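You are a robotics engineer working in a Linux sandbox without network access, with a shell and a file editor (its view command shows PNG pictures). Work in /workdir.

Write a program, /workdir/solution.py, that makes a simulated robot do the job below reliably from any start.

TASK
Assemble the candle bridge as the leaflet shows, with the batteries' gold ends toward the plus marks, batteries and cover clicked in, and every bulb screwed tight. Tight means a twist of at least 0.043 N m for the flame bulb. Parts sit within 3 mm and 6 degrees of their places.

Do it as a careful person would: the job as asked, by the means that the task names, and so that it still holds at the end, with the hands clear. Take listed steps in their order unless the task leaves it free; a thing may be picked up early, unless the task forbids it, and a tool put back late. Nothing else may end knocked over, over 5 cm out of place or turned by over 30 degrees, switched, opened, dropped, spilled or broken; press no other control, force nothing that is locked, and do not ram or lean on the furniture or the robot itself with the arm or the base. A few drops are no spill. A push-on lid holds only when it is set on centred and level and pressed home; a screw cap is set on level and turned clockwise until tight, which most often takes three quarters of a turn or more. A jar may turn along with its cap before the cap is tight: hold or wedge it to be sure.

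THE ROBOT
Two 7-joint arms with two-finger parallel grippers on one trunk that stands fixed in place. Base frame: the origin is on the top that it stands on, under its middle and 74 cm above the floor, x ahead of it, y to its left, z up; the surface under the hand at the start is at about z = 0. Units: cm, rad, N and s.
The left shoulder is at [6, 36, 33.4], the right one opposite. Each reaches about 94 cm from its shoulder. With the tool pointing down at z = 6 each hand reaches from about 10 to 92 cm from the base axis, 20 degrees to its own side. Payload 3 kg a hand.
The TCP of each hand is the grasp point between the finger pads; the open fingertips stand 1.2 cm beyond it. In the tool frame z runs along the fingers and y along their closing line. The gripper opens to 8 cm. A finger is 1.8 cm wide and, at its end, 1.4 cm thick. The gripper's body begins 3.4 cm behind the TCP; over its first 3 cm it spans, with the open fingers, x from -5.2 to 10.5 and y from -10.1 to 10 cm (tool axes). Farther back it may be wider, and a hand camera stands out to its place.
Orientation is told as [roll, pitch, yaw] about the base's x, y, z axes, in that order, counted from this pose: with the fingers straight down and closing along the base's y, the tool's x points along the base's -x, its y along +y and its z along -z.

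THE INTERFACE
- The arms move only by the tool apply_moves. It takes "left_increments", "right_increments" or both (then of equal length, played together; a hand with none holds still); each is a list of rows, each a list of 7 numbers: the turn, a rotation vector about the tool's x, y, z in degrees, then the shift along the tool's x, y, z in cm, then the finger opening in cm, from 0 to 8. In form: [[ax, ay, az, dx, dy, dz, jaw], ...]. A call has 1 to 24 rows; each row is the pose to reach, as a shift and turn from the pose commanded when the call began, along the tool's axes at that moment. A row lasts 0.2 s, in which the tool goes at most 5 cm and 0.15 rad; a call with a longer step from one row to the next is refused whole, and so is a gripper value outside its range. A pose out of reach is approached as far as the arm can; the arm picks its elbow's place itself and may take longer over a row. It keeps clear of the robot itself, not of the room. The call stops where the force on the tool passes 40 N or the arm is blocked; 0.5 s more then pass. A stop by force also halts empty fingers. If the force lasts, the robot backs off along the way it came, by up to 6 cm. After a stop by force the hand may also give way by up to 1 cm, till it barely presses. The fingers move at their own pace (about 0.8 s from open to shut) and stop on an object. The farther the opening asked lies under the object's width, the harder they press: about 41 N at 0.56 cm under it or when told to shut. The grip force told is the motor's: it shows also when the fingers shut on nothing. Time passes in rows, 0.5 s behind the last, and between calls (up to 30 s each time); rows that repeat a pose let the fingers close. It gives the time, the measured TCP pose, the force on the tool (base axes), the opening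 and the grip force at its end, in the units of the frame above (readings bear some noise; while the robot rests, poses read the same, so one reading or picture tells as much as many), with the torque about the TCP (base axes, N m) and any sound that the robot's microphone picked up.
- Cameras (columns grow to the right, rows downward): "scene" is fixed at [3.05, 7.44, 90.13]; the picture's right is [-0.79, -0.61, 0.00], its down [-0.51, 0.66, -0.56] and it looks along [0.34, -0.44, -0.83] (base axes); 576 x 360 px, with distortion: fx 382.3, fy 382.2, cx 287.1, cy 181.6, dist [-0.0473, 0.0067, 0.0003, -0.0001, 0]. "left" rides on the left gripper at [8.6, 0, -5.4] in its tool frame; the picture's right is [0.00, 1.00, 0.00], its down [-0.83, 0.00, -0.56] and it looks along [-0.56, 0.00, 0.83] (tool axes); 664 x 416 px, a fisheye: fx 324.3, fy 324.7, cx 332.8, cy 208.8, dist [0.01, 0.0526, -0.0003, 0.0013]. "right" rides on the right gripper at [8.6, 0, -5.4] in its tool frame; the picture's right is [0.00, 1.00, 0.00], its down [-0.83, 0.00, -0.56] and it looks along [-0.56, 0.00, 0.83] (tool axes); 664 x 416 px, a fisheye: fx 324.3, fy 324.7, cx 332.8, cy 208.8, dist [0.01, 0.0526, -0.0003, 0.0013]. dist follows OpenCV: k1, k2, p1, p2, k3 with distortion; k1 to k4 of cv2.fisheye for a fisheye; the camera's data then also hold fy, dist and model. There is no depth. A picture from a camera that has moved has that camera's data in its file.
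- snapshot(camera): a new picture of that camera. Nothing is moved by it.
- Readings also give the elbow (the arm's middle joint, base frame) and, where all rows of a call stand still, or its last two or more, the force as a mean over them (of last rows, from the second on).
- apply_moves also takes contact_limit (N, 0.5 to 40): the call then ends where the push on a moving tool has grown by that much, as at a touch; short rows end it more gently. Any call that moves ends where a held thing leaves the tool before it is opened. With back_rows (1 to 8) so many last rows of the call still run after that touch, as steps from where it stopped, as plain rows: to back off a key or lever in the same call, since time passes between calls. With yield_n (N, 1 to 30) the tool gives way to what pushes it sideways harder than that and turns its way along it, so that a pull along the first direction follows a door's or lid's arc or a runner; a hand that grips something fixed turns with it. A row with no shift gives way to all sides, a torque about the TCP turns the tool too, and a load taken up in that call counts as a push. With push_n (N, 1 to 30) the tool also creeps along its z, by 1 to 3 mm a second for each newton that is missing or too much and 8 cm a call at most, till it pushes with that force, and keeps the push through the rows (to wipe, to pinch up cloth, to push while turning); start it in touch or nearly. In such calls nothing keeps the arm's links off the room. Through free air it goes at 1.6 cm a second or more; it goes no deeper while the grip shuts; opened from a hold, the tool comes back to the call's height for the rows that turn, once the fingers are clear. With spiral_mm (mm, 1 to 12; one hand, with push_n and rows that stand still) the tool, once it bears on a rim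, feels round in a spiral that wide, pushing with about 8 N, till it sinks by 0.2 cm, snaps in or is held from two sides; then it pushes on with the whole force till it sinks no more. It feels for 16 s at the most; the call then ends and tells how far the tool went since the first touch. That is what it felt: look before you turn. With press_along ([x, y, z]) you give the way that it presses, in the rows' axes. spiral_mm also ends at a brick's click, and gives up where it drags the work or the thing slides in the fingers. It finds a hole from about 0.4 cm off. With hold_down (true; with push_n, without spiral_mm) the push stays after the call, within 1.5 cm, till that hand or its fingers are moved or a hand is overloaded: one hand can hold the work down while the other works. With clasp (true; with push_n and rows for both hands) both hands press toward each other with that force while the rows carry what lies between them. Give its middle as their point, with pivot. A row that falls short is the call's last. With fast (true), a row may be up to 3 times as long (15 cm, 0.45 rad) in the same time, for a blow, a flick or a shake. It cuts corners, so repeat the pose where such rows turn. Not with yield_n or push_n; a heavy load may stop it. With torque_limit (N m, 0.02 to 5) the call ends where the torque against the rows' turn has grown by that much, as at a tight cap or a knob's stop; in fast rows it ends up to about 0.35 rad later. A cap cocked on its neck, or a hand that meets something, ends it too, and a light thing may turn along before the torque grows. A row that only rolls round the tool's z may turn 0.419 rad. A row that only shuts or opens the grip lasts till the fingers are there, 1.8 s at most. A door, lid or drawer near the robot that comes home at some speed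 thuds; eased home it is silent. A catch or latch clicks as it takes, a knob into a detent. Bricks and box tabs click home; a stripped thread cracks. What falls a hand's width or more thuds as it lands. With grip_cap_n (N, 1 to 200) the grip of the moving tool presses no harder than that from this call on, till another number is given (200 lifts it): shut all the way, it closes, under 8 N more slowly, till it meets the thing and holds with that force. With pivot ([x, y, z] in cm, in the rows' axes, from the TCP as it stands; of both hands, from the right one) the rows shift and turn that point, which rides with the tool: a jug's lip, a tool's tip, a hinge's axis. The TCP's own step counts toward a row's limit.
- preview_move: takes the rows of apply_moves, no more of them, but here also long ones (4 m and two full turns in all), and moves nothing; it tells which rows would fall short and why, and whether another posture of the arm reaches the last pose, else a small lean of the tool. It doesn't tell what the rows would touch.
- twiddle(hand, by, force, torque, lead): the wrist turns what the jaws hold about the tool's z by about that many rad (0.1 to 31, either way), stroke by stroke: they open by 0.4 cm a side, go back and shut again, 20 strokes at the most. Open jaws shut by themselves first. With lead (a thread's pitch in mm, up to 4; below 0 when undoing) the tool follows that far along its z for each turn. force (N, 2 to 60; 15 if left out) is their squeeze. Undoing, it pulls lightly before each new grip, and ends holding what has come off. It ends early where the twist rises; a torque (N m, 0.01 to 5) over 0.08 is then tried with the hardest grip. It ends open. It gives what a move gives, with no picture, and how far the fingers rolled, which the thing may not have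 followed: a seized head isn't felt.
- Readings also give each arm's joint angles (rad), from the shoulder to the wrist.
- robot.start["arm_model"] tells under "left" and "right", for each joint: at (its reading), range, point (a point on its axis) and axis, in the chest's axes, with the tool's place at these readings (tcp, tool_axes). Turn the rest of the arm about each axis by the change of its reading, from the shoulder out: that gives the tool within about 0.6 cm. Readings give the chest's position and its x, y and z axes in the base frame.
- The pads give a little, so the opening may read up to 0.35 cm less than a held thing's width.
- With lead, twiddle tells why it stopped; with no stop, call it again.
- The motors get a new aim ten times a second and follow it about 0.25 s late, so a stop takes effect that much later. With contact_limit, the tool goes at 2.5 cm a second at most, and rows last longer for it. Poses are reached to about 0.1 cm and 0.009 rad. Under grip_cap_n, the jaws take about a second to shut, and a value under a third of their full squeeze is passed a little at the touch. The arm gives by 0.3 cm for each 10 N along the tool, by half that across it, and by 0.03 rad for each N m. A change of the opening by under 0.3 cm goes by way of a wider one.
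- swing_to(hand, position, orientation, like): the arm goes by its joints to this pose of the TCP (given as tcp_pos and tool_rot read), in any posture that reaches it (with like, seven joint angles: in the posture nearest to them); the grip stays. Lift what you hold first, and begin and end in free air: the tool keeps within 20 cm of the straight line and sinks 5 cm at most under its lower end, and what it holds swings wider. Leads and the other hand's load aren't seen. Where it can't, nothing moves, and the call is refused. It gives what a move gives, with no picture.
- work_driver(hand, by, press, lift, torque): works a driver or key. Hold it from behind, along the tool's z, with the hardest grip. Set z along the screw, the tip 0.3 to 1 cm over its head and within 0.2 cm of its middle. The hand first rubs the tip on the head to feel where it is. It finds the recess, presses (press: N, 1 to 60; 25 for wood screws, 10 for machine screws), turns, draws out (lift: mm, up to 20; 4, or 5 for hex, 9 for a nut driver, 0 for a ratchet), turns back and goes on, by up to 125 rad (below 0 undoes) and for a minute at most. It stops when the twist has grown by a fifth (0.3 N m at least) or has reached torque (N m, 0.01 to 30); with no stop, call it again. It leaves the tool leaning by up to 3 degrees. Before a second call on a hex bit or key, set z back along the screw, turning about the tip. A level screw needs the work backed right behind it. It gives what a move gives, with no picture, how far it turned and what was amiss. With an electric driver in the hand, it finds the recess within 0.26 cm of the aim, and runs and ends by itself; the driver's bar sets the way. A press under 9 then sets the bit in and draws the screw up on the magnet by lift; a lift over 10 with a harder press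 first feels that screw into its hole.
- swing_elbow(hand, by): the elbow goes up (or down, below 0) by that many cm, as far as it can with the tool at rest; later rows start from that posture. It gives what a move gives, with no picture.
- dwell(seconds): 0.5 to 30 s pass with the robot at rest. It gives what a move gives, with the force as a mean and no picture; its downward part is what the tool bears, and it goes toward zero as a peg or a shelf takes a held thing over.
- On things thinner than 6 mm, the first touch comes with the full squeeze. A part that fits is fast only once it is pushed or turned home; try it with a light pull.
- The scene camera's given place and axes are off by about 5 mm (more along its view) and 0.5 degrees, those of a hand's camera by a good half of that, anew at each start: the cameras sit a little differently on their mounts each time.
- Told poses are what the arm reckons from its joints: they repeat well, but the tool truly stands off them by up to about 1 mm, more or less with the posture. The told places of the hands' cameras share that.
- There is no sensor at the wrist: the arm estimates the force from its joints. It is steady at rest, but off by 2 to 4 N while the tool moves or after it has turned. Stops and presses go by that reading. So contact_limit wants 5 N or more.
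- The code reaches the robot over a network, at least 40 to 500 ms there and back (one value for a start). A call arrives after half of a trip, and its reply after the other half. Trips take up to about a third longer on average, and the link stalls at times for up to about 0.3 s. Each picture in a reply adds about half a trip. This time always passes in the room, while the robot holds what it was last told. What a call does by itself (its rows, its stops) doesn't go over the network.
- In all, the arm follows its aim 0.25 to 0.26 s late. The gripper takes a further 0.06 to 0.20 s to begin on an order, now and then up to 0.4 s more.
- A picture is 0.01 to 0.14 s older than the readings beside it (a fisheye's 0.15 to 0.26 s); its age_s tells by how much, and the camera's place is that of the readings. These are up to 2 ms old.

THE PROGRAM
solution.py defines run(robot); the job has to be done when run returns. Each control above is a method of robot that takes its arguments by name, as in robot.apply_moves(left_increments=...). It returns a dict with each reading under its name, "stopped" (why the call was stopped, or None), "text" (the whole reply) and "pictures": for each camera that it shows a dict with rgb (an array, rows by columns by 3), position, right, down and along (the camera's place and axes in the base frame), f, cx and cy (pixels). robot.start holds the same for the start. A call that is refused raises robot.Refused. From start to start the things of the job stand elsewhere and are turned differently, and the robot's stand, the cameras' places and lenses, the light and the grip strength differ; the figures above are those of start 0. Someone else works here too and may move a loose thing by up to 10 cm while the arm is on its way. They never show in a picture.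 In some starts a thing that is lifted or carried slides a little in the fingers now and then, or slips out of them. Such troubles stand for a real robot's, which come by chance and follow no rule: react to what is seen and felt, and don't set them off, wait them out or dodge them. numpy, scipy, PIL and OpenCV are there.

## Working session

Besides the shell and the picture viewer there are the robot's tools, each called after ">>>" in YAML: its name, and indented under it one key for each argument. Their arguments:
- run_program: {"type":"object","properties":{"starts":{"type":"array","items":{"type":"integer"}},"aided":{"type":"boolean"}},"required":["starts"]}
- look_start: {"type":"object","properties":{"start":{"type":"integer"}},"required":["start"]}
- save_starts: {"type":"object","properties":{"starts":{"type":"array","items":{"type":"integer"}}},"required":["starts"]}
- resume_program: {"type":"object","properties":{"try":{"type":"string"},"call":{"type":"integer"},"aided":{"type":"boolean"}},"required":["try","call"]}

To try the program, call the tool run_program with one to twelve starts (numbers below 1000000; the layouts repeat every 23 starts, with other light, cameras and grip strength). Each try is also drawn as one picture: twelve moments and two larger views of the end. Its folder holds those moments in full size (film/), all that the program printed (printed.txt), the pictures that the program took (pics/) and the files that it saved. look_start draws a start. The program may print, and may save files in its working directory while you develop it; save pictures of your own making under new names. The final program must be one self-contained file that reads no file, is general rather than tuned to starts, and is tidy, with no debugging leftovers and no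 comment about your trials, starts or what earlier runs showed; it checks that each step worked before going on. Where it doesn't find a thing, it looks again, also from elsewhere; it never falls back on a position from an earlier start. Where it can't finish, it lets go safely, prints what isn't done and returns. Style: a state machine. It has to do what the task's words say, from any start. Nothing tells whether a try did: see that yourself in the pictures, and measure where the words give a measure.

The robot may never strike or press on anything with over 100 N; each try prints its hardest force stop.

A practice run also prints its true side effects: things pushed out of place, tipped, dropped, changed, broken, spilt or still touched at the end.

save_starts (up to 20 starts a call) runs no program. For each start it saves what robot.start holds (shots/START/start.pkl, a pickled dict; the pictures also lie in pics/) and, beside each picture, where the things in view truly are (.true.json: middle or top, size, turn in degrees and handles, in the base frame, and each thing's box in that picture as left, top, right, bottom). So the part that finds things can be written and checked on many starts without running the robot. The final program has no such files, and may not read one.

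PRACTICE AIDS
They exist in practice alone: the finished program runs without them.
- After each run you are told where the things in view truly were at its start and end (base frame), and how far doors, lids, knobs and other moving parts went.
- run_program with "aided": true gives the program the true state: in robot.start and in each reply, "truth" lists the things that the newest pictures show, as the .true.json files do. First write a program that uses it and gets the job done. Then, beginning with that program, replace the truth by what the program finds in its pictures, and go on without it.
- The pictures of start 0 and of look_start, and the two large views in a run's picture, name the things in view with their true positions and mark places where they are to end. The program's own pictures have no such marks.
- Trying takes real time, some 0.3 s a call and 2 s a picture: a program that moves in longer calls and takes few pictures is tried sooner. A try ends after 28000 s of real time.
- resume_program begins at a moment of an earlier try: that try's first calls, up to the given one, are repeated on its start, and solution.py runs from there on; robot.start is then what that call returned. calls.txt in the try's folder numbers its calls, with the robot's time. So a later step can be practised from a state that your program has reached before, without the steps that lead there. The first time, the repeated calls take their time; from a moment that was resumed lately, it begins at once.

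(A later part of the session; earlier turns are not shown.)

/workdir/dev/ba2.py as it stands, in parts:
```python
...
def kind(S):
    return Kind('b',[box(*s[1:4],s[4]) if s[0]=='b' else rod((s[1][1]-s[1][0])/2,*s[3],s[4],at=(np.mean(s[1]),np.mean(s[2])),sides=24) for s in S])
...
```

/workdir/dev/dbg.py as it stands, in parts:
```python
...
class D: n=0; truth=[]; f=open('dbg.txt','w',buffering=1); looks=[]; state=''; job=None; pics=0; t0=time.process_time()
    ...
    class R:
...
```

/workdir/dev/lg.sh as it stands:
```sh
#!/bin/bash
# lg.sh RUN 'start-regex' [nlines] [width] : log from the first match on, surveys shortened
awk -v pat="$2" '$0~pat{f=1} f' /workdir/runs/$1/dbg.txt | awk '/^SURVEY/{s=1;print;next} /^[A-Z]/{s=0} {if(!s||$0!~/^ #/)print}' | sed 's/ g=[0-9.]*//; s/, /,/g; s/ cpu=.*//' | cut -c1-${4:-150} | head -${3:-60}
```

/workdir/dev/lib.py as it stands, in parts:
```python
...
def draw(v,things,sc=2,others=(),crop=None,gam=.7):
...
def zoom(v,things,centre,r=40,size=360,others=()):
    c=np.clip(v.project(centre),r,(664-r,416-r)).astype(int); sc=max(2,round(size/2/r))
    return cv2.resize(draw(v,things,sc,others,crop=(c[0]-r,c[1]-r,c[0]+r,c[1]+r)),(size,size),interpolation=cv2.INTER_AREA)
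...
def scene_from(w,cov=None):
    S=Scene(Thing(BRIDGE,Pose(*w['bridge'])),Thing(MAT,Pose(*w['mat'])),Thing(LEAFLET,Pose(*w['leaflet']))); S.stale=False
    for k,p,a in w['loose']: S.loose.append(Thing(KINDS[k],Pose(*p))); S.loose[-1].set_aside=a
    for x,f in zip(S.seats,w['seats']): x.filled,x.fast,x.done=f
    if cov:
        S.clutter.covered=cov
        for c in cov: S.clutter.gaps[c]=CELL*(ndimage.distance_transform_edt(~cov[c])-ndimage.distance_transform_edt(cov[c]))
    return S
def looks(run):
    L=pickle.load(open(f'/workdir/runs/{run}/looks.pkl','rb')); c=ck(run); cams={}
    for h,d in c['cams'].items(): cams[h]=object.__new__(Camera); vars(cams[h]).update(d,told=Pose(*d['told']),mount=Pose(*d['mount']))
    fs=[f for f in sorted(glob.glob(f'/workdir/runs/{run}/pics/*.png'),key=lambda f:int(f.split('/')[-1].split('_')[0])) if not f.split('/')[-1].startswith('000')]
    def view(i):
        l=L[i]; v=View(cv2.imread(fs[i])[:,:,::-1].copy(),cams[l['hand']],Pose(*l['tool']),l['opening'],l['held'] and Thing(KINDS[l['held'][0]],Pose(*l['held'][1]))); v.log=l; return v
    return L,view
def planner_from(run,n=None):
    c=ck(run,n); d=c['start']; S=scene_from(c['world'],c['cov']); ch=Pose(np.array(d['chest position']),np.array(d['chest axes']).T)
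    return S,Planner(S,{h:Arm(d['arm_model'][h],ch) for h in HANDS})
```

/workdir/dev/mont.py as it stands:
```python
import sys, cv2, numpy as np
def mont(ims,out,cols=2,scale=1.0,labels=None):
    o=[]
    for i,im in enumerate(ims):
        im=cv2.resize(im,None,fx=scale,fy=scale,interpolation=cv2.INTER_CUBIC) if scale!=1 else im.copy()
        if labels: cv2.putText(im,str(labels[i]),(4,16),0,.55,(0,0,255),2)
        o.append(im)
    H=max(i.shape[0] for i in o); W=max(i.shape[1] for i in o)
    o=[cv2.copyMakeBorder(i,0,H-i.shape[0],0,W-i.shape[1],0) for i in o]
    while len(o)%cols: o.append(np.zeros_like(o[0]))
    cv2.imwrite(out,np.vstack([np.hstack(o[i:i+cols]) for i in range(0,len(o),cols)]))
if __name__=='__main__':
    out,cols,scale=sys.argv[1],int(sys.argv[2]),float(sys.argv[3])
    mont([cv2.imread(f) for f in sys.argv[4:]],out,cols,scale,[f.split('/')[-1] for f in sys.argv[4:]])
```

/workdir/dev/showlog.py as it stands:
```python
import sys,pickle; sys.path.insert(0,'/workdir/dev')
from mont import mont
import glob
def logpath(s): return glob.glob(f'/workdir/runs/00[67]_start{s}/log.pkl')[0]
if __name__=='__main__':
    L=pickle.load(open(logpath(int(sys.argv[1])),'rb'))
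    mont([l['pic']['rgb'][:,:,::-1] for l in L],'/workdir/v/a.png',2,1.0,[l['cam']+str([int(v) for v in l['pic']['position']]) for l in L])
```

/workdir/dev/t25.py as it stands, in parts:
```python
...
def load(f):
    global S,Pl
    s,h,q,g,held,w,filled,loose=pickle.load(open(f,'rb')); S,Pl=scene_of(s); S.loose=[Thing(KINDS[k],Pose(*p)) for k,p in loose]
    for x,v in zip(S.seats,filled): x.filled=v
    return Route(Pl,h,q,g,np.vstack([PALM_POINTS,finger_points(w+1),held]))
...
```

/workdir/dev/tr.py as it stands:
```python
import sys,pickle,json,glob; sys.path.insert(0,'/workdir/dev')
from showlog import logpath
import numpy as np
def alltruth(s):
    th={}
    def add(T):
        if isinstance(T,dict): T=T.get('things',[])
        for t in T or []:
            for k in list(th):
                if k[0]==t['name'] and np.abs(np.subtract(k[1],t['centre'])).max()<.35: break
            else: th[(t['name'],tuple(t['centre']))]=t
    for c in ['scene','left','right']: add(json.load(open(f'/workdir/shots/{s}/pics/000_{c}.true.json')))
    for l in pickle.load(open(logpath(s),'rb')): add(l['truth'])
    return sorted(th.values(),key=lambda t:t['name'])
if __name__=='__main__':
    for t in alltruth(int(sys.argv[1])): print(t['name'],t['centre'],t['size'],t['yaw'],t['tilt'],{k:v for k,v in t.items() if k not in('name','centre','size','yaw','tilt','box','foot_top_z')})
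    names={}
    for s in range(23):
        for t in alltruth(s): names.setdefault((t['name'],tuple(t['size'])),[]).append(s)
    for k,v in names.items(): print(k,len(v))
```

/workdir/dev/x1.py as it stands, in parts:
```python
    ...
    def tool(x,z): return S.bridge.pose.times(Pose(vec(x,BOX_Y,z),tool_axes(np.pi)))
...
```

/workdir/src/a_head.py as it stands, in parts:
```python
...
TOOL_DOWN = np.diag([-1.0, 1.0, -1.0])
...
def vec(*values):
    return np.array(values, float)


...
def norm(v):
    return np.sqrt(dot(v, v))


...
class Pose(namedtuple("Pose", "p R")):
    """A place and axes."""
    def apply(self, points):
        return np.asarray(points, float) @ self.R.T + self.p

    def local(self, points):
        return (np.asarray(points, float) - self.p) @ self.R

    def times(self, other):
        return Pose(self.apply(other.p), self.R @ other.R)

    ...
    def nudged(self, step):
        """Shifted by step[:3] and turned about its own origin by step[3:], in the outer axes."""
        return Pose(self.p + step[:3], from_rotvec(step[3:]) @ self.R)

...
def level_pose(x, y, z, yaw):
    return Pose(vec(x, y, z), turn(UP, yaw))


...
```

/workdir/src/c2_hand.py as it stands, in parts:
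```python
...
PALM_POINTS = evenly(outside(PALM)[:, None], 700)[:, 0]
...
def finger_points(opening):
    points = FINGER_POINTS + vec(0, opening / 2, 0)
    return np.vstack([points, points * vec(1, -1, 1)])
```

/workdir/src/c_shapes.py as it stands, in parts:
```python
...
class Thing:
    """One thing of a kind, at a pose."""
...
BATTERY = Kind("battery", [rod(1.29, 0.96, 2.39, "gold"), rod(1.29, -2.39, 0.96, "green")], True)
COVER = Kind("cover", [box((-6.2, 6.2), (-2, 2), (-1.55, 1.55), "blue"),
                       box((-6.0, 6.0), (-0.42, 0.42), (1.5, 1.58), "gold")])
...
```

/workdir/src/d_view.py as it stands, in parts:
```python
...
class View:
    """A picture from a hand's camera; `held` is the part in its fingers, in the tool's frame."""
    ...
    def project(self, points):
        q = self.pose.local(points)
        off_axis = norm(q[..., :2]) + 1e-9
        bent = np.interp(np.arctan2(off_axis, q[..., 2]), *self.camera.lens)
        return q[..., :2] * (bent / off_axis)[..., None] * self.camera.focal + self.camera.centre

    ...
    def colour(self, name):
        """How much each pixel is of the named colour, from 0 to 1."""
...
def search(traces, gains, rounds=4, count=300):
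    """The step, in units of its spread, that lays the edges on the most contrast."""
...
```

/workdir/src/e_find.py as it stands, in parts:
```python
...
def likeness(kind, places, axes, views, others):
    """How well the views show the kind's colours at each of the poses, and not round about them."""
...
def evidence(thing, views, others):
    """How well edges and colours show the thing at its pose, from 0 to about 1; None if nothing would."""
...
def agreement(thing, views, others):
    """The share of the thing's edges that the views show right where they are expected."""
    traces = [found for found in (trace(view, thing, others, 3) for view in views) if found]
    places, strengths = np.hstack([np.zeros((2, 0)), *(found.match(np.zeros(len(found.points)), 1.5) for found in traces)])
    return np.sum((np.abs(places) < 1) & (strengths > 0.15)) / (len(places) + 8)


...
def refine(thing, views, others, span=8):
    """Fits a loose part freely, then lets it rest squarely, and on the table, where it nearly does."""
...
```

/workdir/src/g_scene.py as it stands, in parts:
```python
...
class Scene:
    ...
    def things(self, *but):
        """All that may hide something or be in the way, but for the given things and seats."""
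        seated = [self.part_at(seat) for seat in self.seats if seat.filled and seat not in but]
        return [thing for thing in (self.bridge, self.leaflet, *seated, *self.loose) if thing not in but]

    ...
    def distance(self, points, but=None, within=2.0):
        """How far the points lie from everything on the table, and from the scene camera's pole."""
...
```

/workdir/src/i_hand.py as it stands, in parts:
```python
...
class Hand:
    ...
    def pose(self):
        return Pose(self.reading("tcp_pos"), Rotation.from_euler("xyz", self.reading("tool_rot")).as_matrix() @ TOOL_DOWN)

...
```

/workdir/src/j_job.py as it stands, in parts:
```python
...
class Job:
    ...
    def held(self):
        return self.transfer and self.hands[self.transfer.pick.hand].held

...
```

View /tmp/a.png

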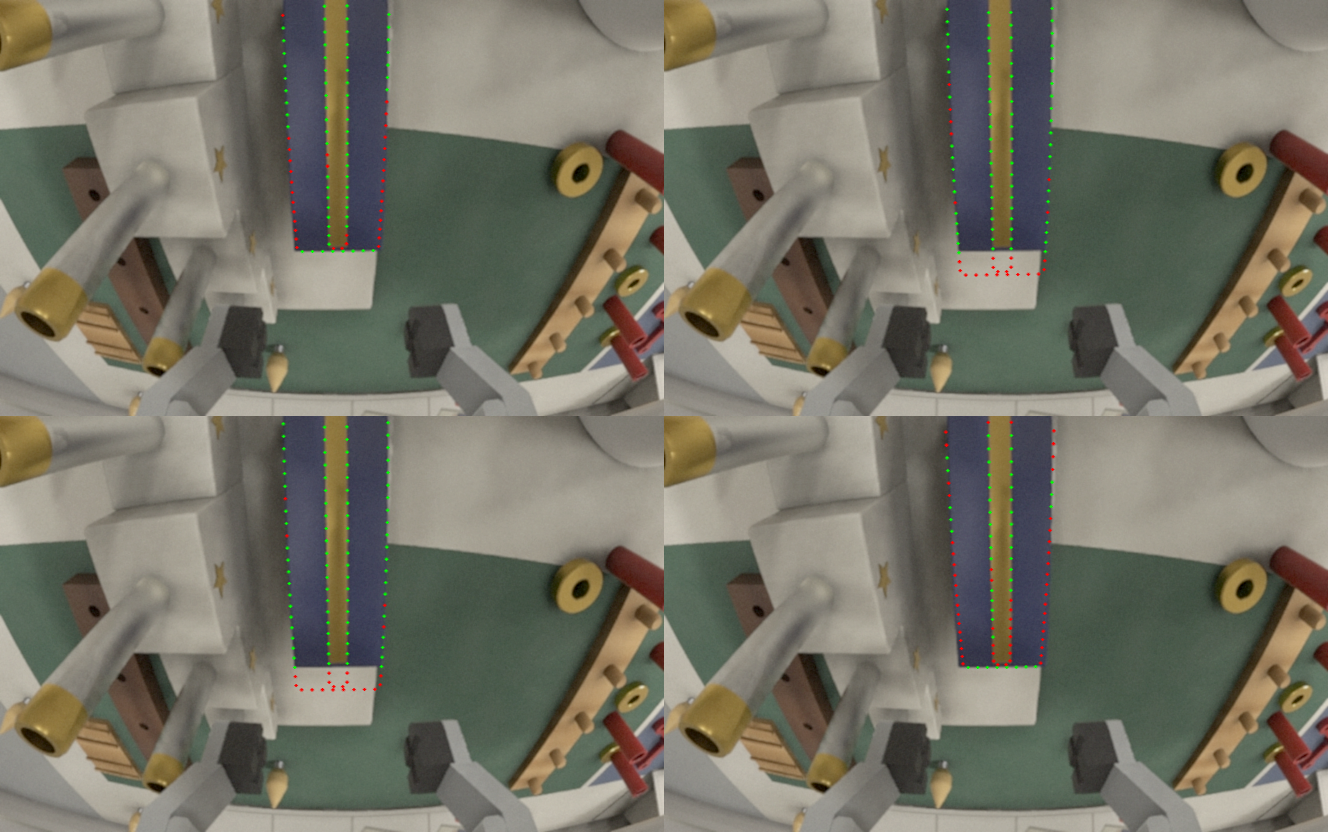

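```bash
cd /workdir/dev; export OMP_NUM_THREADS=1 OPENBLAS_NUM_THREADS=1; dev=1; grep -h "cover ev\|cover at \[" ../runs/027_start110/dbg.txt | head -4; cat > t45.py <<'E'
from lib import *
ims=[]
for run in sys.argv[1:]:
    L,view=looks(run); idx=[i for i,l in enumerate(L) if l['seat']==2 and l['state'] in('LOOK','PICK')][:3]; row=[]
    for i in idx:
        v=view(i)
        if L[i]['state']=='PICK': c=Thing(COVER,v.tool.times(v.held.pose)); v=View(v.rgb,v.camera,v.tool,v.opening)
        else: c=[Thing(COVER,Pose(*p)) for k,p,a in L[i+(i==idx[0])]['world']['loose'] if k=='cover'][0]
        row.append(cv2.resize(draw(v,[c],sc=2),(560,350),interpolation=cv2.INTER_AREA))
    ims.append(np.hstack(row))
cv2.imwrite('/tmp/a.png',np.vstack(ims))
E
python3 t45.py 027_start110 027_start104 027_start108
```

```text
   right cost=5.0 cover at [27.0, -85.9, 1.6] grip=0 seat
   cover ev=0.57 p=[26.9, -85.85, 1.55] ax=[-0.0, -0.0, 1.0]  
   cover ev=0.55 p=[26.89, -85.83, 1.55] ax=[-0.0, 0.0, 1.0]  
   cover ev=0.01 p=[20.0, -54.25, 2.7] ax=[0.0, 0.0, 1.0]  
```

View /tmp/a.png

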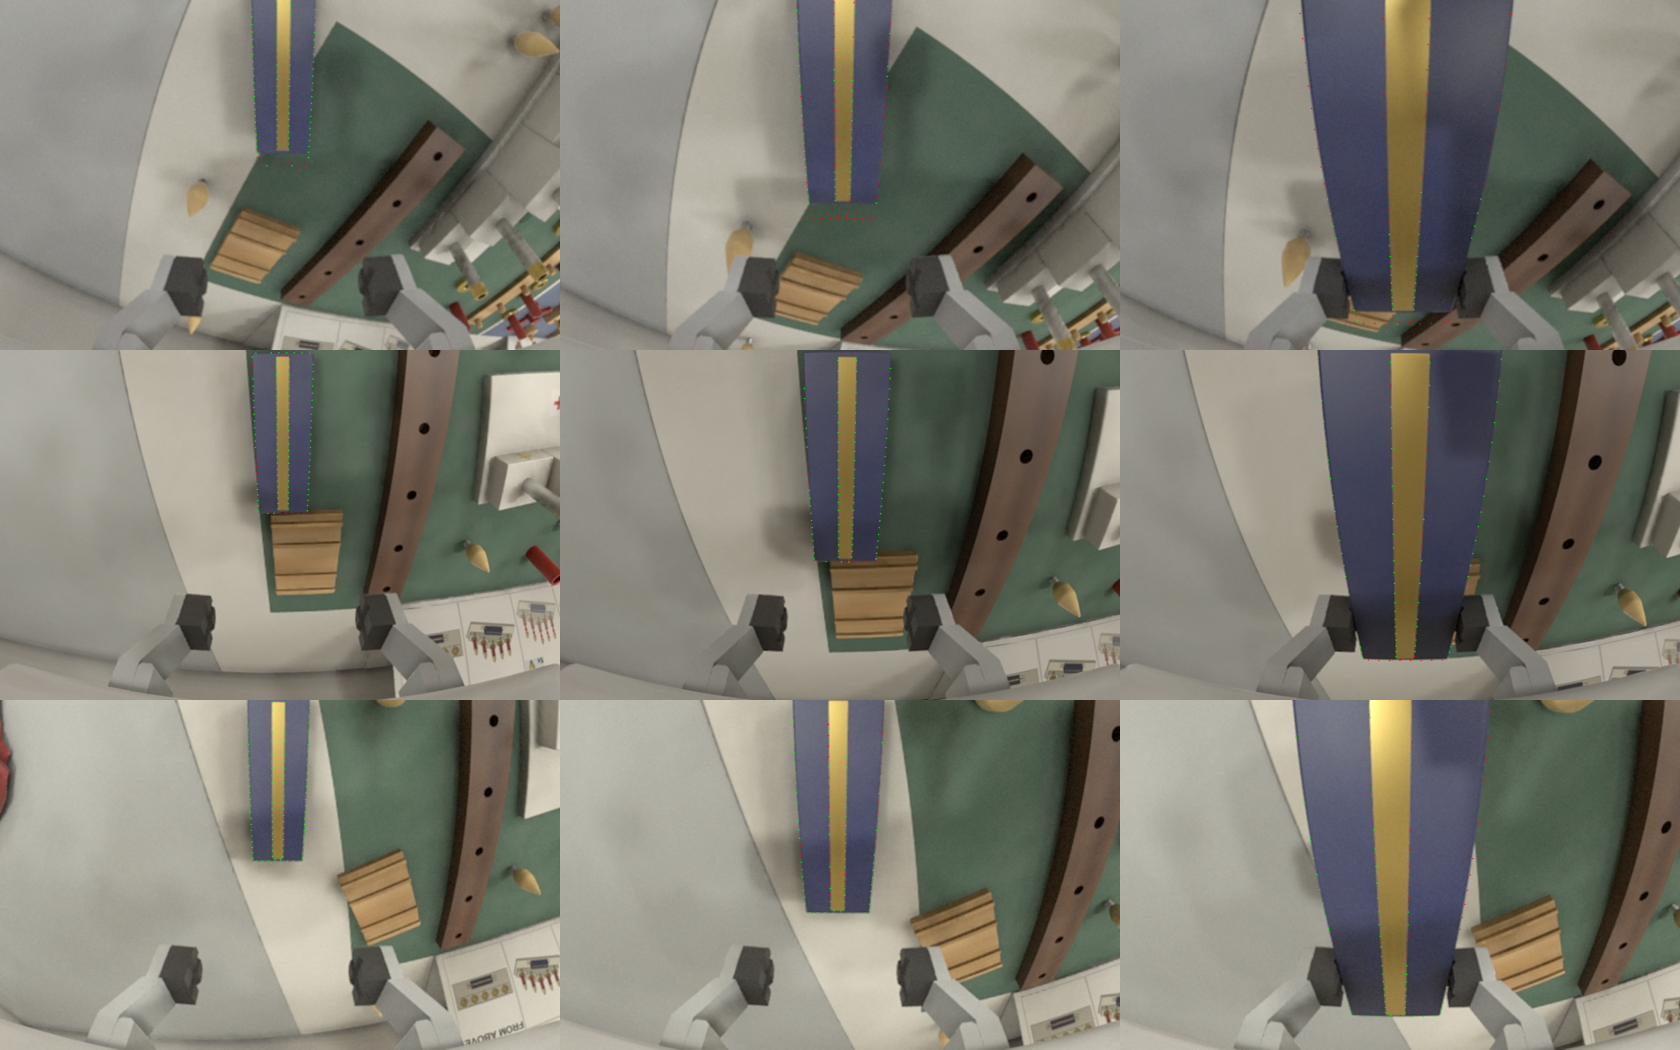

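```bash
cd /workdir; dev/lg.sh 027_start104 '^CARRY cover' 130 150 | grep -v "snap [0-9]\|REFUSED\|held d" | awk '/ swing /{l=$0;next} {if(l)print l; l=""; print}' | head -72
```

```text
CARRY cover at +0 cm
 #240 swing r t=378 p=[20.79,-20.04,11.34] r=[-0.01,-0.0,1.77] F=[-0.9,-1.4,-4.5] o=3.97 [-0.6,0.2,1.7,2.8,2.5,-0.4,-3.3] 
ALIGN cover at +0 cm
   bridge agree=0.61 p=[24.92,-22.38,0.04] err=[0.02,0.02,0.04] tilt=0 yaw=-79.1/-79.0
 #243 apply r t=381 p=[20.87,-20.04,8.35] r=[-0.01,-0.0,1.76] F=[-2.0,-0.8,-2.5] o=3.97  
   bridge agree=0.58 p=[24.93,-22.38,0.02] err=[0.03,0.02,0.02] tilt=0 yaw=-79.1/-79.0
 #246 apply r t=383 p=[20.85,-20.07,8.37] r=[-0.01,-0.0,1.76] F=[-1.5,0.0,-3.6] o=3.97  
INSERT cover at +0 cm
 #247 apply* r t=385 p=[20.8,-20.0,6.71] r=[-0.0,0.0,1.76] F=[-0.8,-0.3,0.1] o=3.97  
 #248 apply* r t=386 p=[20.82,-20.09,6.33] r=[-0.01,0.01,1.76] F=[0.5,0.3,-0.9] o=3.97  
  TROUBLE stopped in row 3 (right hand): the force on the tool passed its limit at 40 N (the readings are from after the stop); the commanded pose is 
RECOVER cover at +0 cm
 #250 apply r t=389 p=[20.82,-20.07,12.63] r=[-0.0,0.0,1.76] F=[1.2,-0.2,-2.2] o=3.98  
CHOOSE cover at +0 cm
CARRY cover at +0 cm
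 #258 swing r t=410 p=[20.85,-20.06,13.35] r=[-0.01,-0.0,1.76] F=[0.6,0.2,-0.5] o=3.97 [2.6,0.2,-1.9,2.8,-2.7,-0.5,1.6] 
ALIGN cover at +0 cm
   bridge agree=0.72 p=[24.97,-22.43,0.02] err=[-0.03,0.07,0.02] tilt=0 yaw=-79.1/-79.0
 #261 apply r t=412 p=[20.81,-20.12,8.39] r=[-0.0,0.0,1.76] F=[1.0,-1.0,-1.5] o=3.97  
   bridge agree=0.66 p=[24.98,-22.43,0.01] err=[-0.02,0.07,0.01] tilt=0 yaw=-79.1/-79.0
 #264 apply r t=415 p=[20.9,-20.11,8.33] r=[-0.0,0.0,1.76] F=[-0.9,-0.6,-0.4] o=3.97  
INSERT cover at +0 cm
 #265 apply* r t=417 p=[20.9,-20.12,6.79] r=[-0.0,0.0,1.76] F=[0.9,0.1,-0.6] o=3.97  
 #266 apply* r t=418 p=[20.87,-20.0,5.67] r=[-0.01,0.02,1.77] F=[-0.6,0.8,-1.7] o=3.97  
  TROUBLE stopped in row 2 (right hand): the force on the tool passed its limit at 40 N (the readings are from after the stop); the commanded pose is 
RECOVER cover at +0 cm
 #268 apply r t=421 p=[20.84,-19.96,13.63] r=[-0.01,0.02,1.78] F=[0.5,1.4,-1.6] o=3.97  
CHOOSE cover at +0 cm
CARRY cover at +0 cm
 #276 swing r t=442 p=[20.85,-20.1,13.35] r=[0.0,0.0,1.76] F=[0.5,1.1,-1.5] o=3.97 [-0.8,0.3,1.9,2.8,2.5,-0.5,-3.3] 
ALIGN cover at +0 cm
   bridge agree=0.71 p=[24.95,-22.46,0.03] err=[0.05,0.04,0.03] tilt=0 yaw=-79.0/-79.0
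 #279 apply r t=445 p=[20.8,-20.12,8.4] r=[-0.01,-0.0,1.77] F=[-0.2,0.5,0.3] o=3.97  
   bridge agree=0.60 p=[24.95,-22.46,0.02] err=[0.05,0.04,0.02] tilt=0 yaw=-78.9/-79.0
 #282 apply r t=447 p=[20.86,-20.15,8.37] r=[-0.01,-0.0,1.76] F=[0.0,0.8,-0.8] o=3.97  
INSERT cover at +0 cm
 #283 apply* r t=449 p=[20.83,-20.12,7.28] r=[-0.01,-0.0,1.76] F=[0.4,-0.5,-0.4] o=3.97  
RELEASE cover at +0 cm
 #284 apply r t=450 p=[20.83,-20.13,7.28] r=[-0.01,-0.0,1.76] F=[0.7,-0.3,-0.5] o=4.57  
 #285 apply r t=452 p=[20.79,-20.13,14.24] r=[-0.01,-0.0,1.76] F=[-0.5,-0.9,0.0] o=4.57  
CHECK cover at +0 cm
   bridge agree=0.71 p=[24.97,-22.45,-0.0] err=[0.07,0.05,-0.0] tilt=0 yaw=-78.9/-79.0
   cover ev=0.70 p=[21.45,-23.06,3.8] ax=[-0.02,0.11,0.99]  off=[0.02,0.08,1.06]
PRESS cover at +0 cm
 #294 swing r t=471 p=[21.48,-23.13,8.02] r=[0.0,0.0,-0.07] F=[3.0,-0.2,2.8] o=4.57 [1.5,0.2,-1.0,2.8,-2.6,-0.3,-3.1] 
 #295 apply r t=474 p=[21.47,-23.13,8.01] r=[0.0,0.0,-0.07] F=[2.9,-0.6,1.9] o=0.0  
 #296 apply r t=474 p=[21.45,-23.12,8.08] r=[0.0,0.0,-0.07] F=[3.5,-0.2,2.2] o=0.0  
 #297 apply* r t=477 p=[21.43,-23.14,6.59] r=[-0.0,0.0,-0.07] F=[-1.6,1.3,9.7] o=0.0  
 #298 apply r t=478 p=[21.38,-23.16,8.02] r=[0.0,-0.01,-0.07] F=[-1.2,0.4,0.1] o=0.0  
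 #299 apply r t=480 p=[21.39,-23.14,10.01] r=[0.0,-0.0,-0.07] F=[-0.9,0.5,-0.7] o=6.0  
  TROUBLE the cover at +0 cm did not click in
RECOVER cover at +0 cm
 #301 apply r t=482 p=[21.39,-23.15,10.0] r=[0.0,-0.0,-0.07] F=[-1.2,0.9,-1.4] o=7.0  
 #302 apply r t=483 p=[21.41,-23.18,12.01] r=[0.0,-0.0,-0.07] F=[0.4,0.0,-0.3] o=7.0  
CHOOSE cover at +0 cm
CHECK cover at +0 cm
   bridge agree=0.72 p=[24.97,-22.43,-0.0] err=[0.07,0.07,-0.0] tilt=0 yaw=-78.8/-79.0
   cover ev=0.67 p=[21.46,-22.84,3.58] ax=[-0.01,0.13,0.99]  off=[0.01,0.29,0.83]
PRESS cover at +0 cm
 #310 swing r t=501 p=[21.43,-23.17,8.03] r=[0.0,0.0,0.2] F=[-1.0,-0.6,-0.7] o=7.0 [0.0,0.1,0.8,2.8,2.8,-0.3,-2.1] 
 #311 apply r t=504 p=[21.45,-23.11,8.0] r=[0.0,0.0,0.19] F=[0.0,0.1,0.1] o=0.0  
 #312 apply r t=504 p=[21.42,-23.09,8.1] r=[-0.0,-0.0,0.19] F=[-0.7,0.0,-0.3] o=0.0  
 #313 apply* r t=507 p=[21.51,-23.16,6.61] r=[-0.01,-0.0,0.2] F=[-0.9,-0.7,5.9] o=0.0  
 #314 apply r t=508 p=[21.37,-23.16,7.9] r=[0.0,0.0,0.2] F=[1.2,0.3,-0.2] o=0.0  
 #315 apply r t=509 p=[21.43,-23.11,9.95] r=[0.0,0.0,0.19] F=[0.6,-0.4,0.1] o=5.93  
  TROUBLE the cover at +0 cm did not click in
RECOVER cover at +0 cm
 #317 apply r t=511 p=[21.38,-23.1,9.93] r=[0.0,0.0,0.19] F=[0.1,-0.6,-0.4] o=6.94  
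 #318 apply r t=512 p=[21.43,-23.13,11.94] r=[0.01,0.0,0.19] F=[0.1,-0.9,0.4] o=6.94  
CHOOSE cover at +0 cm
CHECK cover at +0 cm
   bridge agree=0.72 p=[24.97,-22.45,-0.03] err=[0.07,0.05,-0.03] tilt=0 yaw=-78.7/-79.0
```

```bash
cd /workdir/dev; export OMP_NUM_THREADS=1 OPENBLAS_NUM_THREADS=1; cat > t46.py <<'E'
from lib import *
import re
for f in sorted(glob.glob('/workdir/runs/02[1-7]_*/dbg.txt')):
    T=open(f).read().split('\n'); run=f.split('/')[-2]; yaw=None
    for i,l in enumerate(T):
        m=re.search(r'bridge agree=(\S+) p=(\[[^\]]*\]).*yaw=(\S+)/',l)
        if m and float(m[1])>.45: yaw=np.radians(float(m[3])); bp=np.array(eval(m[2]))
        if l.startswith('INSERT cover') and yaw is not None:
            ls=[x for x in T[i+1:i+3] if 'apply*' in x]
            if not ls: continue
            x=ls[-1]; p,r=[np.array(eval(y)) for y in re.findall(r'\[[^\]]*\]',x)[:2]]
            B=level_pose(*bp,yaw); R=Rotation.from_euler('xyz',r).as_matrix()@TOOL_DOWN
            print(run,x.split()[2],'local',B.local(p).round(2),'posts on tool y',np.sign(R[:,1]@B.R[:,1]),'cam toward',np.sign(R[:,0]@B.R[:,0]),r[:2],T[i+1+len(ls)][:60])
E
python3 t46.py
```

```text
021_start1 r local [-3.31 -3.59  8.17] posts on tool y 1.0 cam toward -1.0 [-0.   -0.06]  #124 apply r t=171 p=[38.41, -10.44, 8.57] r=[-0.0, -0.06, 
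021_start1 r local [-3.28 -3.67  8.38] posts on tool y 1.0 cam toward -1.0 [ 0.   -0.05]  #132 apply r t=177 p=[38.36, -10.48, 8.62] r=[0.0, -0.05, 1
021_start1 r local [-3.19 -3.59  7.36] posts on tool y 1.0 cam toward -1.0 [ 0.01 -0.05] RELEASE cover at +0 cm cpu=20
021_start20 l local [ 3.06 -3.61  7.7 ] posts on tool y 1.0 cam toward -1.0 [-0.   -0.01] RELEASE cover at +0 cm cpu=18
021_start9 l local [-3.1  -3.59  7.73] posts on tool y -1.0 cam toward 1.0 [0. 0.] RELEASE cover at +0 cm cpu=18
026_start1 r local [ 3.22 -3.48  5.67] posts on tool y -1.0 cam toward 1.0 [-0.   -0.02] RELEASE cover at +0 cm cpu=31
026_start2 r local [-3.13 -3.59  5.46] posts on tool y -1.0 cam toward 1.0 [-0.01  0.02] RELEASE cover at +0 cm cpu=19
026_start20 l local [-3.11 -3.62  5.69] posts on tool y -1.0 cam toward 1.0 [0. 0.] RELEASE cover at +0 cm cpu=19
026_start9 l local [-3.03 -3.62  5.25] posts on tool y -1.0 cam toward 1.0 [ 0. -0.] RELEASE cover at +0 cm cpu=20
027_start100 r local [-9.18 17.18  3.86] posts on tool y 1.0 cam toward -1.0 [ 0.03 -0.01] RELEASE cover at +0 cm cpu=54/289
027_start100 l local [ 3.14 -3.6   5.3 ] posts on tool y -1.0 cam toward 1.0 [-0. -0.] RELEASE cover at +0 cm cpu=58/299
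027_start103 r local [-3.1  -3.62  6.14] posts on tool y -1.0 cam toward 1.0 [-0.  0.] RELEASE cover at +0 cm cpu=26/293
027_start104 r local [-3.03 -3.6   6.31] posts on tool y -1.0 cam toward 1.0 [-0.01  0.01]   TROUBLE stopped in row 3 (right hand): the force on the to
027_start104 r local [-3.16 -3.58  5.66] posts on tool y -1.0 cam toward 1.0 [-0.01  0.02]   TROUBLE stopped in row 2 (right hand): the force on the to
027_start104 r local [-3.09 -3.59  7.26] posts on tool y -1.0 cam toward 1.0 [-0.01 -0.  ] RELEASE cover at +0 cm cpu=80/293
027_start106 l local [ 3.09 -3.62  5.19] posts on tool y -1.0 cam toward 1.0 [-0.   -0.01] RELEASE cover at +0 cm cpu=38/293
027_start108 r local [-2.84 -3.54  5.03] posts on tool y -1.0 cam toward 1.0 [-0.01  0.08]   TROUBLE stopped in row 3 (right hand): the force on the to
027_start108 r local [-3.05 -3.54  6.01] posts on tool y -1.0 cam toward 1.0 [-0.03  0.01] RELEASE cover at +0 cm cpu=44/293
027_start109 r local [-16.18 -15.79   2.32] posts on tool y 1.0 cam toward -1.0 [-0.    0.52] RELEASE cover at +0 cm cpu=46/294
027_start109 l local [-3.1  -3.61  5.23] posts on tool y -1.0 cam toward 1.0 [-0.    0.01] RELEASE cover at +0 cm cpu=49/294
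027_start110 r local [-3.04 -3.58  7.14] posts on tool y -1.0 cam toward 1.0 [ 0.   -0.01]  #138 apply r t=222 p=[23.16, -53.89, 8.39] r=[0.0, -0.01, 0
027_start110 r local [-3.04 -3.53  7.15] posts on tool y -1.0 cam toward 1.0 [ 0.   -0.01]  #146 apply r t=230 p=[23.07, -54.0, 8.39] r=[-0.0, -0.0, 0.
027_start110 r local [-3.36 -3.61  7.17] posts on tool y -1.0 cam toward 1.0 [-0.   -0.01]  #154 apply r t=238 p=[23.17, -54.0, 8.36] r=[-0.0, -0.01, 0
027_start110 r local [-2.8  -3.59  7.15] posts on tool y -1.0 cam toward 1.0 [-0.   -0.01]  #162 apply r t=246 p=[22.95, -54.01, 8.24] r=[-0.0, -0.01, 
027_start110 r local [-3.09 -3.51  7.26] posts on tool y -1.0 cam toward 1.0 [-0.  0.] RELEASE cover at +0 cm cpu=52/308
027_start110 r local [-38.83 -41.19   5.18] posts on tool y 1.0 cam toward -1.0 [ 0.   -0.01] RELEASE cover at +0 cm cpu=80/309
027_start115 r local [ 3.14 -3.55  5.73] posts on tool y -1.0 cam toward 1.0 [ 0.   -0.01] RELEASE cover at +0 cm cpu=24/283
027_start96 r local [  0.77 -18.14   2.37] posts on tool y -1.0 cam toward 1.0 [0.07 0.02] RELEASE cover at +0 cm cpu=48/293
027_start96 l local [ 3.17 -3.55  5.4 ] posts on tool y -1.0 cam toward 1.0 [-0. -0.] RELEASE cover at +0 cm cpu=52/294
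```

```bash
cd /workdir; grep -n -B14 "passed its limit" runs/027_start106/dbg.txt | grep -v "snap [0-9]\|REFUSED" | sed 's/ g=[0-9.]*//; s/, /,/g' | cut -c1-170 | head -14;  cd dev; export OMP_NUM_THREADS=1 OPENBLAS_NUM_THREADS=1; cat > t47.py <<'E'
from lib import *
S,Pl=planner_from('027_start106',100)
T=Pose(vec(28.4,-4.1,6.4),Rotation.from_euler('xyz',[.27,.26,-1.55]).as_matrix()@TOOL_DOWN)
for name,P in (('palm',PALM_POINTS),('fing',finger_points(2.5))):
    d=S.bridge.distance(T.apply(P)); i=d.argsort()[:4]; print(name,d[i],P[i],S.bridge.pose.local(T.apply(P[i])))
print(S.bridge.pose.local(T.p),S.bridge.pose.R.T@T.R)
E
python3 t47.py;  dev=1; cd ..; dev/lg.sh 027_start114 '^CHOOSE battery at \+3' 14 150
```

```text
38- #41 apply* l t=73 p=[46.7,-8.91,2.04] r=[-0.0,0.26,-0.17] F=[-0.1,0.8,-0.3] o=3.5  
39- #42 apply l t=74 p=[46.7,-8.91,2.04] r=[0.0,0.26,-0.16] F=[0.9,1.3,-1.1] o=2.49  
40- #43 apply l t=75 p=[46.73,-8.9,7.98] r=[0.0,0.26,-0.16] F=[-0.8,1.4,-3.0] o=2.49  
42-   held d=[0.01,0.01,-0.12] rot=[0.0,0.02,0.0] ev=0.06 ag=0.83 
43-CARRY battery at -3 cm cpu=17/275
44- #46 swing l t=78 p=[46.7,-8.97,30.04] r=[0.0,0.25,-0.16] F=[-0.7,0.9,-2.2] o=2.49 [0.7,0.3,0.1,1.7,0.1,1.3,0.6] 
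45- #47 swing l t=80 p=[28.29,-4.11,18.73] r=[0.27,0.25,-1.56] F=[-3.0,0.8,-1.7] o=2.49 [1.3,0.0,-0.1,2.4,-0.5,0.9,-0.1] 
46- #48 swing l t=82 p=[28.38,-4.09,11.17] r=[0.27,0.25,-1.55] F=[-2.6,2.0,0.1] o=2.49 [1.3,0.2,-0.2,2.4,-0.5,0.7,-0.0] 
47-ALIGN battery at -3 cm cpu=17/275
49-   held d=[0.02,0.01,-0.12] rot=[0.0,0.02,0.0] ev=0.08 ag=0.79 
50-   bridge agree=0.77 p=[31.92,-8.71,0.06] err=[0.02,0.09,0.06] tilt=0 yaw=-93.3/-93.0
51- #51 apply l t=84 p=[28.36,-4.09,6.43] r=[0.27,0.26,-1.55] F=[-3.5,2.9,-1.6] o=2.49  
52:  TROUBLE stopped in row 2 (left hand): the force on the tool passed its limit at 40 N (the readings are from after the stop); the commanded pose is now the measured o
palm [0.087 0.094 0.296 0.394] [[-1.87   8.988 -7.206]
 [ 1.87   8.279 -3.764]
 [ 1.87   8.985 -4.036]
 [-1.87   9.406 -6.1  ]] [[-0.735  3.274 14.887]
 [-5.255  3.156 12.46 ]
 [-5.187  3.771 12.896]
 [-1.034  3.95  13.965]]
fing [1.556 1.584 1.634 1.639] [[-0.189 -2.394  1.2  ]
 [ 0.225 -2.7    1.2  ]
 [-0.9   -1.975  1.2  ]
 [-0.9   -2.7    1.2  ]] [[-4.528 -5.777  4.556]
 [-4.925 -6.104  4.584]
 [-3.846 -5.319  4.482]
 [-3.841 -6.019  4.295]]
[-4.405 -3.774  6.34 ] [[-0.963 -0.007 -0.268]
 [-0.075  0.966  0.247]
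 [ 0.257  0.258 -0.931]]awk: warning: escape sequence `\+' treated as plain `+'
```

```bash
cd /workdir; grep -n "battery ev\|cost=" runs/027_start114/dbg.txt | head -14 | cut -c1-150; cd dev; export OMP_NUM_THREADS=1 OPENBLAS_NUM_THREADS=1; cat > t45.py <<'E'
from lib import *
L,view=looks('027_start114'); idx=[i for i,l in enumerate(L) if l['seat']==1 and l['state'] in('LOOK',)][:1]+[i for i,l in enumerate(L) if l['seat']==0 and l['state'] in('LOOK',)][:1]; ims=[]
for i in idx:
    v=view(i); S=scene_from(L[i]['world']); c=min([p for p in S.loose if p.kind is BATTERY],key=lambda p:norm(p.pose.p-v.tool.p))
    print(c.pose.p,c.axis); refine(c,[v],S.things(c)); print(c.pose.p,c.axis,evidence(c,[v],S.things(c)),agreement(c,[v],S.things(c)),likeness(BATTERY,c.pose.p[None],c.pose.R[None],[v],S.things(c)))
    a=zoom(v,[c],c.pose.p,r=90,size=400); row=[a]
    for col in ('gold','green'):
        cc=np.clip(v.project(c.pose.p),90,(664-90,416-90)).astype(int); m=v.colour(col)[cc[1]-90:cc[1]+90,cc[0]-90:cc[0]+90]; row.append(cv2.resize(np.dstack([m*255]*3).astype(np.uint8),(400,400)))
    ims.append(np.hstack(row))
cv2.imwrite('/tmp/a.png',np.vstack(ims))
E
python3 t45.py
```

```text
23:   right cost=2.4 battery at [44.6, -29.2, 1.3] grip=1 seat
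27:   battery ev=0.50 p=[44.71, -29.11, 1.29] ax=[0.42, 0.91, 0.0]  
30:   battery ev=0.44 p=[44.74, -29.14, 1.29] ax=[0.44, 0.9, 0.0]  
60:   battery ev=0.66 p=[29.69, -25.62, 3.37] ax=[0.01, -1.0, -0.01]  off=[-0.04, 0.06, 0.77]
80:   battery ev=0.48 p=[29.67, -25.63, 2.55] ax=[0.02, -1.0, 0.01]  off=[-0.08, 0.08, -0.08]
82:   right cost=4.3 battery at [14.7, -49.5, 1.3] grip=18 ASIDE
94:   battery ev=0.14 p=[14.78, -49.45, 1.29] ax=[-0.66, 0.75, 0.0]  
120:   battery ev=0.00 p=[29.67, -31.31, 2.62] ax=[0.0, -1.0, 0.0]  
122:   right cost=4.3 battery at [14.8, -49.5, 1.3] grip=18 ASIDE
130:   battery ev=0.14 p=[14.8, -49.45, 1.29] ax=[-0.67, 0.75, 0.0]  
158:   battery ev=0.00 p=[29.66, -31.32, 2.61] ax=[0.0, -1.0, 0.0]  
160:   right cost=4.4 battery at [14.7, -49.5, 1.3] grip=18 ASIDE
168:   battery ev=0.14 p=[14.79, -49.47, 1.29] ax=[-0.66, 0.75, 0.0]  
194:   battery ev=0.00 p=[29.68, -31.31, 2.68] ax=[-0.0, -1.0, 0.0]  
[ 14.735 -49.523   1.29 ] [-0.664  0.748  0.   ]
[ 14.784 -49.448   1.29 ] [-0.664  0.748  0.   ] 0.1403753826262794 0.7340425531914894 [0.346]
[ 44.631 -29.213   1.29 ] [0.413 0.911 0.   ]
[ 44.713 -29.106   1.29 ] [0.424 0.906 0.   ] 0.5029758878167438 0.7671232876712328 [0.551]
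```

View /tmp/a.png

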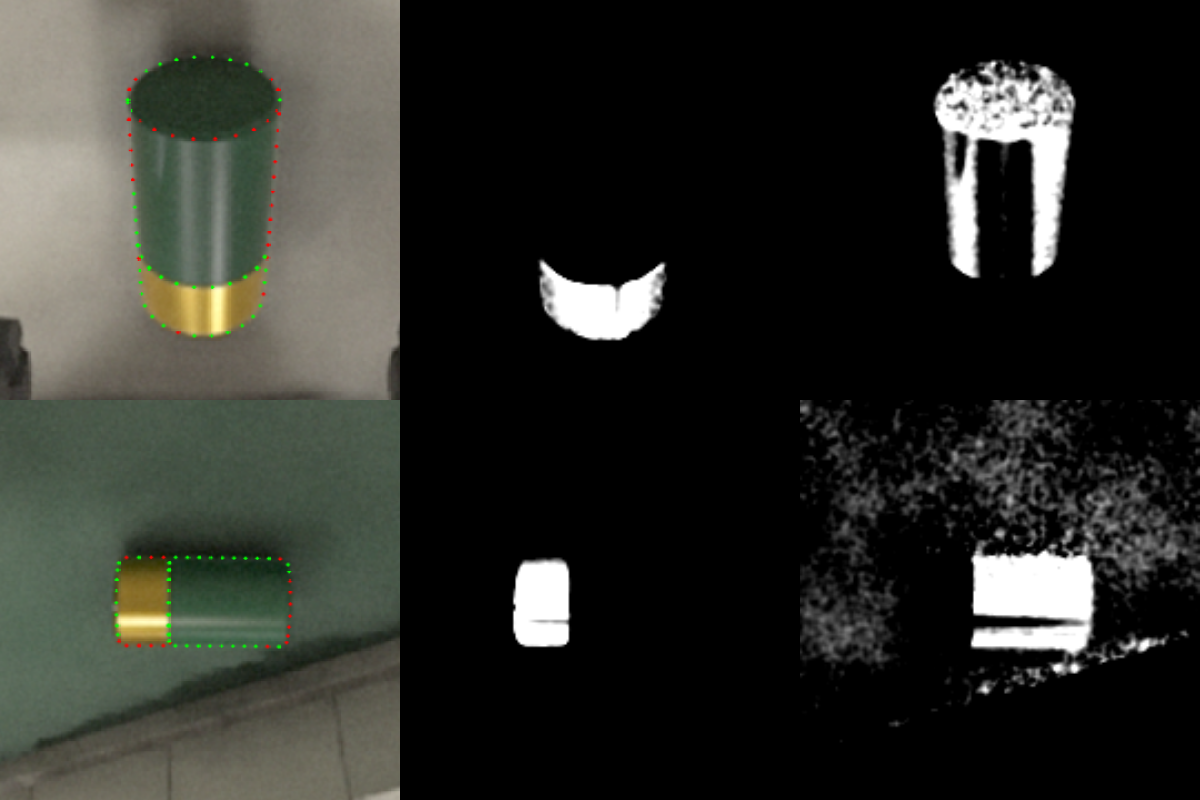

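```bash
cd /workdir/dev; export OMP_NUM_THREADS=1 OPENBLAS_NUM_THREADS=1; cat > t48.py <<'E'
from lib import *
rng=np.random.default_rng(0); R=[]
for run in sys.argv[1:]:
    L,view=looks(run)
    for i,l in enumerate(L[:-2]):
        if l['state']=='LOOK' and L[i+1]['state']=='LOOK' and L[i+2]['state']=='PICK':
            S=scene_from(L[i+1]['world']); v=view(i); c=min(S.loose,key=lambda p:norm(p.pose.p-L[i+1]['tool'][0]-7*L[i+1]['tool'][1][:,2])); p0=c.pose; O=S.things(c)
            R.append((c.kind.name,1,0,evidence(c,[v],O) or 0,agreement(c,[v],O)))
            for k in range(5):
                a=rng.uniform(0,6.3); d=rng.uniform(.8,2.5) if k<3 else rng.uniform(3,8); c.pose=p0.nudged(vec(d*np.cos(a),d*np.sin(a),0,0,0,rng.normal()*.2))
                if refine(c,[v],O):
                    e=norm(c.pose.p-p0.p)
                    if e>.5: R.append((c.kind.name,0,e,evidence(c,[v],O) or 0,agreement(c,[v],O)))
            View.colour.cache_clear()
pickle.dump(R,open(f'/tmp/r48_{sys.argv[1]}.pkl','wb'))
E
(python3 t48.py 027_start100 027_start104 027_start106 027_start108 026_start1 026_start9 & python3 t48.py 027_start109 027_start110 027_start115 027_start103 027_start96 026_start2; wait); cat > t49.py <<'E'
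import pickle,glob,numpy as np
np.set_printoptions(precision=2,suppress=True,linewidth=170)
R=sum((pickle.load(open(f,'rb')) for f in glob.glob('/tmp/r48_*.pkl')),[])
for k in sorted({r[0] for r in R}):
    P=np.array([r[2:] for r in R if r[0]==k and r[1]]); N=np.array([r[2:] for r in R if r[0]==k and not r[1]])
    print(k,len(P),len(N),'pos ev',np.sort(P[:,1])[:5],'ag',np.sort(P[:,2])[:5])
    print('   neg top (err,ev,ag)',*N[np.argsort(-(N[:,1]+N[:,2]))[:7]])
E
python3 t49.py
```

```text
battery 30 141 pos ev [0.26 0.29 0.4  0.44 0.44] ag [0.61 0.67 0.69 0.69 0.7 ]
   neg top (err,ev,ag) [1.46 0.04 0.61] [1.4  0.05 0.59] [0.74 0.06 0.56] [1.43 0.04 0.56] [1.36 0.03 0.57] [1.41 0.05 0.54] [1.43 0.04 0.54]
bulb 30 140 pos ev [0.33 0.37 0.43 0.46 0.46] ag [0.55 0.62 0.65 0.66 0.68]
   neg top (err,ev,ag) [0.73 0.15 0.35] [0.76 0.07 0.39] [2.56 0.   0.45] [0.99 0.02 0.41] [3.28 0.   0.43] [ 1.86 -0.    0.41] [1.22 0.   0.39]
cover 15 71 pos ev [0.39 0.57 0.61 0.63 0.64] ag [0.81 0.84 0.84 0.85 0.85]
   neg top (err,ev,ag) [1.23 0.72 0.84] [1.24 0.72 0.83] [2.24 0.7  0.82] [1.55 0.69 0.8 ] [0.97 0.63 0.83] [2.08 0.66 0.79] [1.1  0.48 0.73]
drip ring 53 243 pos ev [0.21 0.27 0.3  0.32 0.35] ag [0.53 0.55 0.56 0.58 0.58]
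   neg top (err,ev,ag) [0.79 0.39 0.57] [0.74 0.4  0.47] [0.61 0.14 0.35] [1.22 0.02 0.38] [2.75 0.   0.38] [1.16 0.05 0.33] [1.64 0.   0.35]
sleeve 44 196 pos ev [0.23 0.28 0.39 0.39 0.41] ag [0.49 0.6  0.63 0.66 0.67]
   neg top (err,ev,ag) [0.73 0.33 0.48] [0.58 0.33 0.45] [0.57 0.4  0.37] [0.56 0.23 0.37] [2.   0.16 0.42] [1.45 0.23 0.32] [1.2  0.18 0.36]
```

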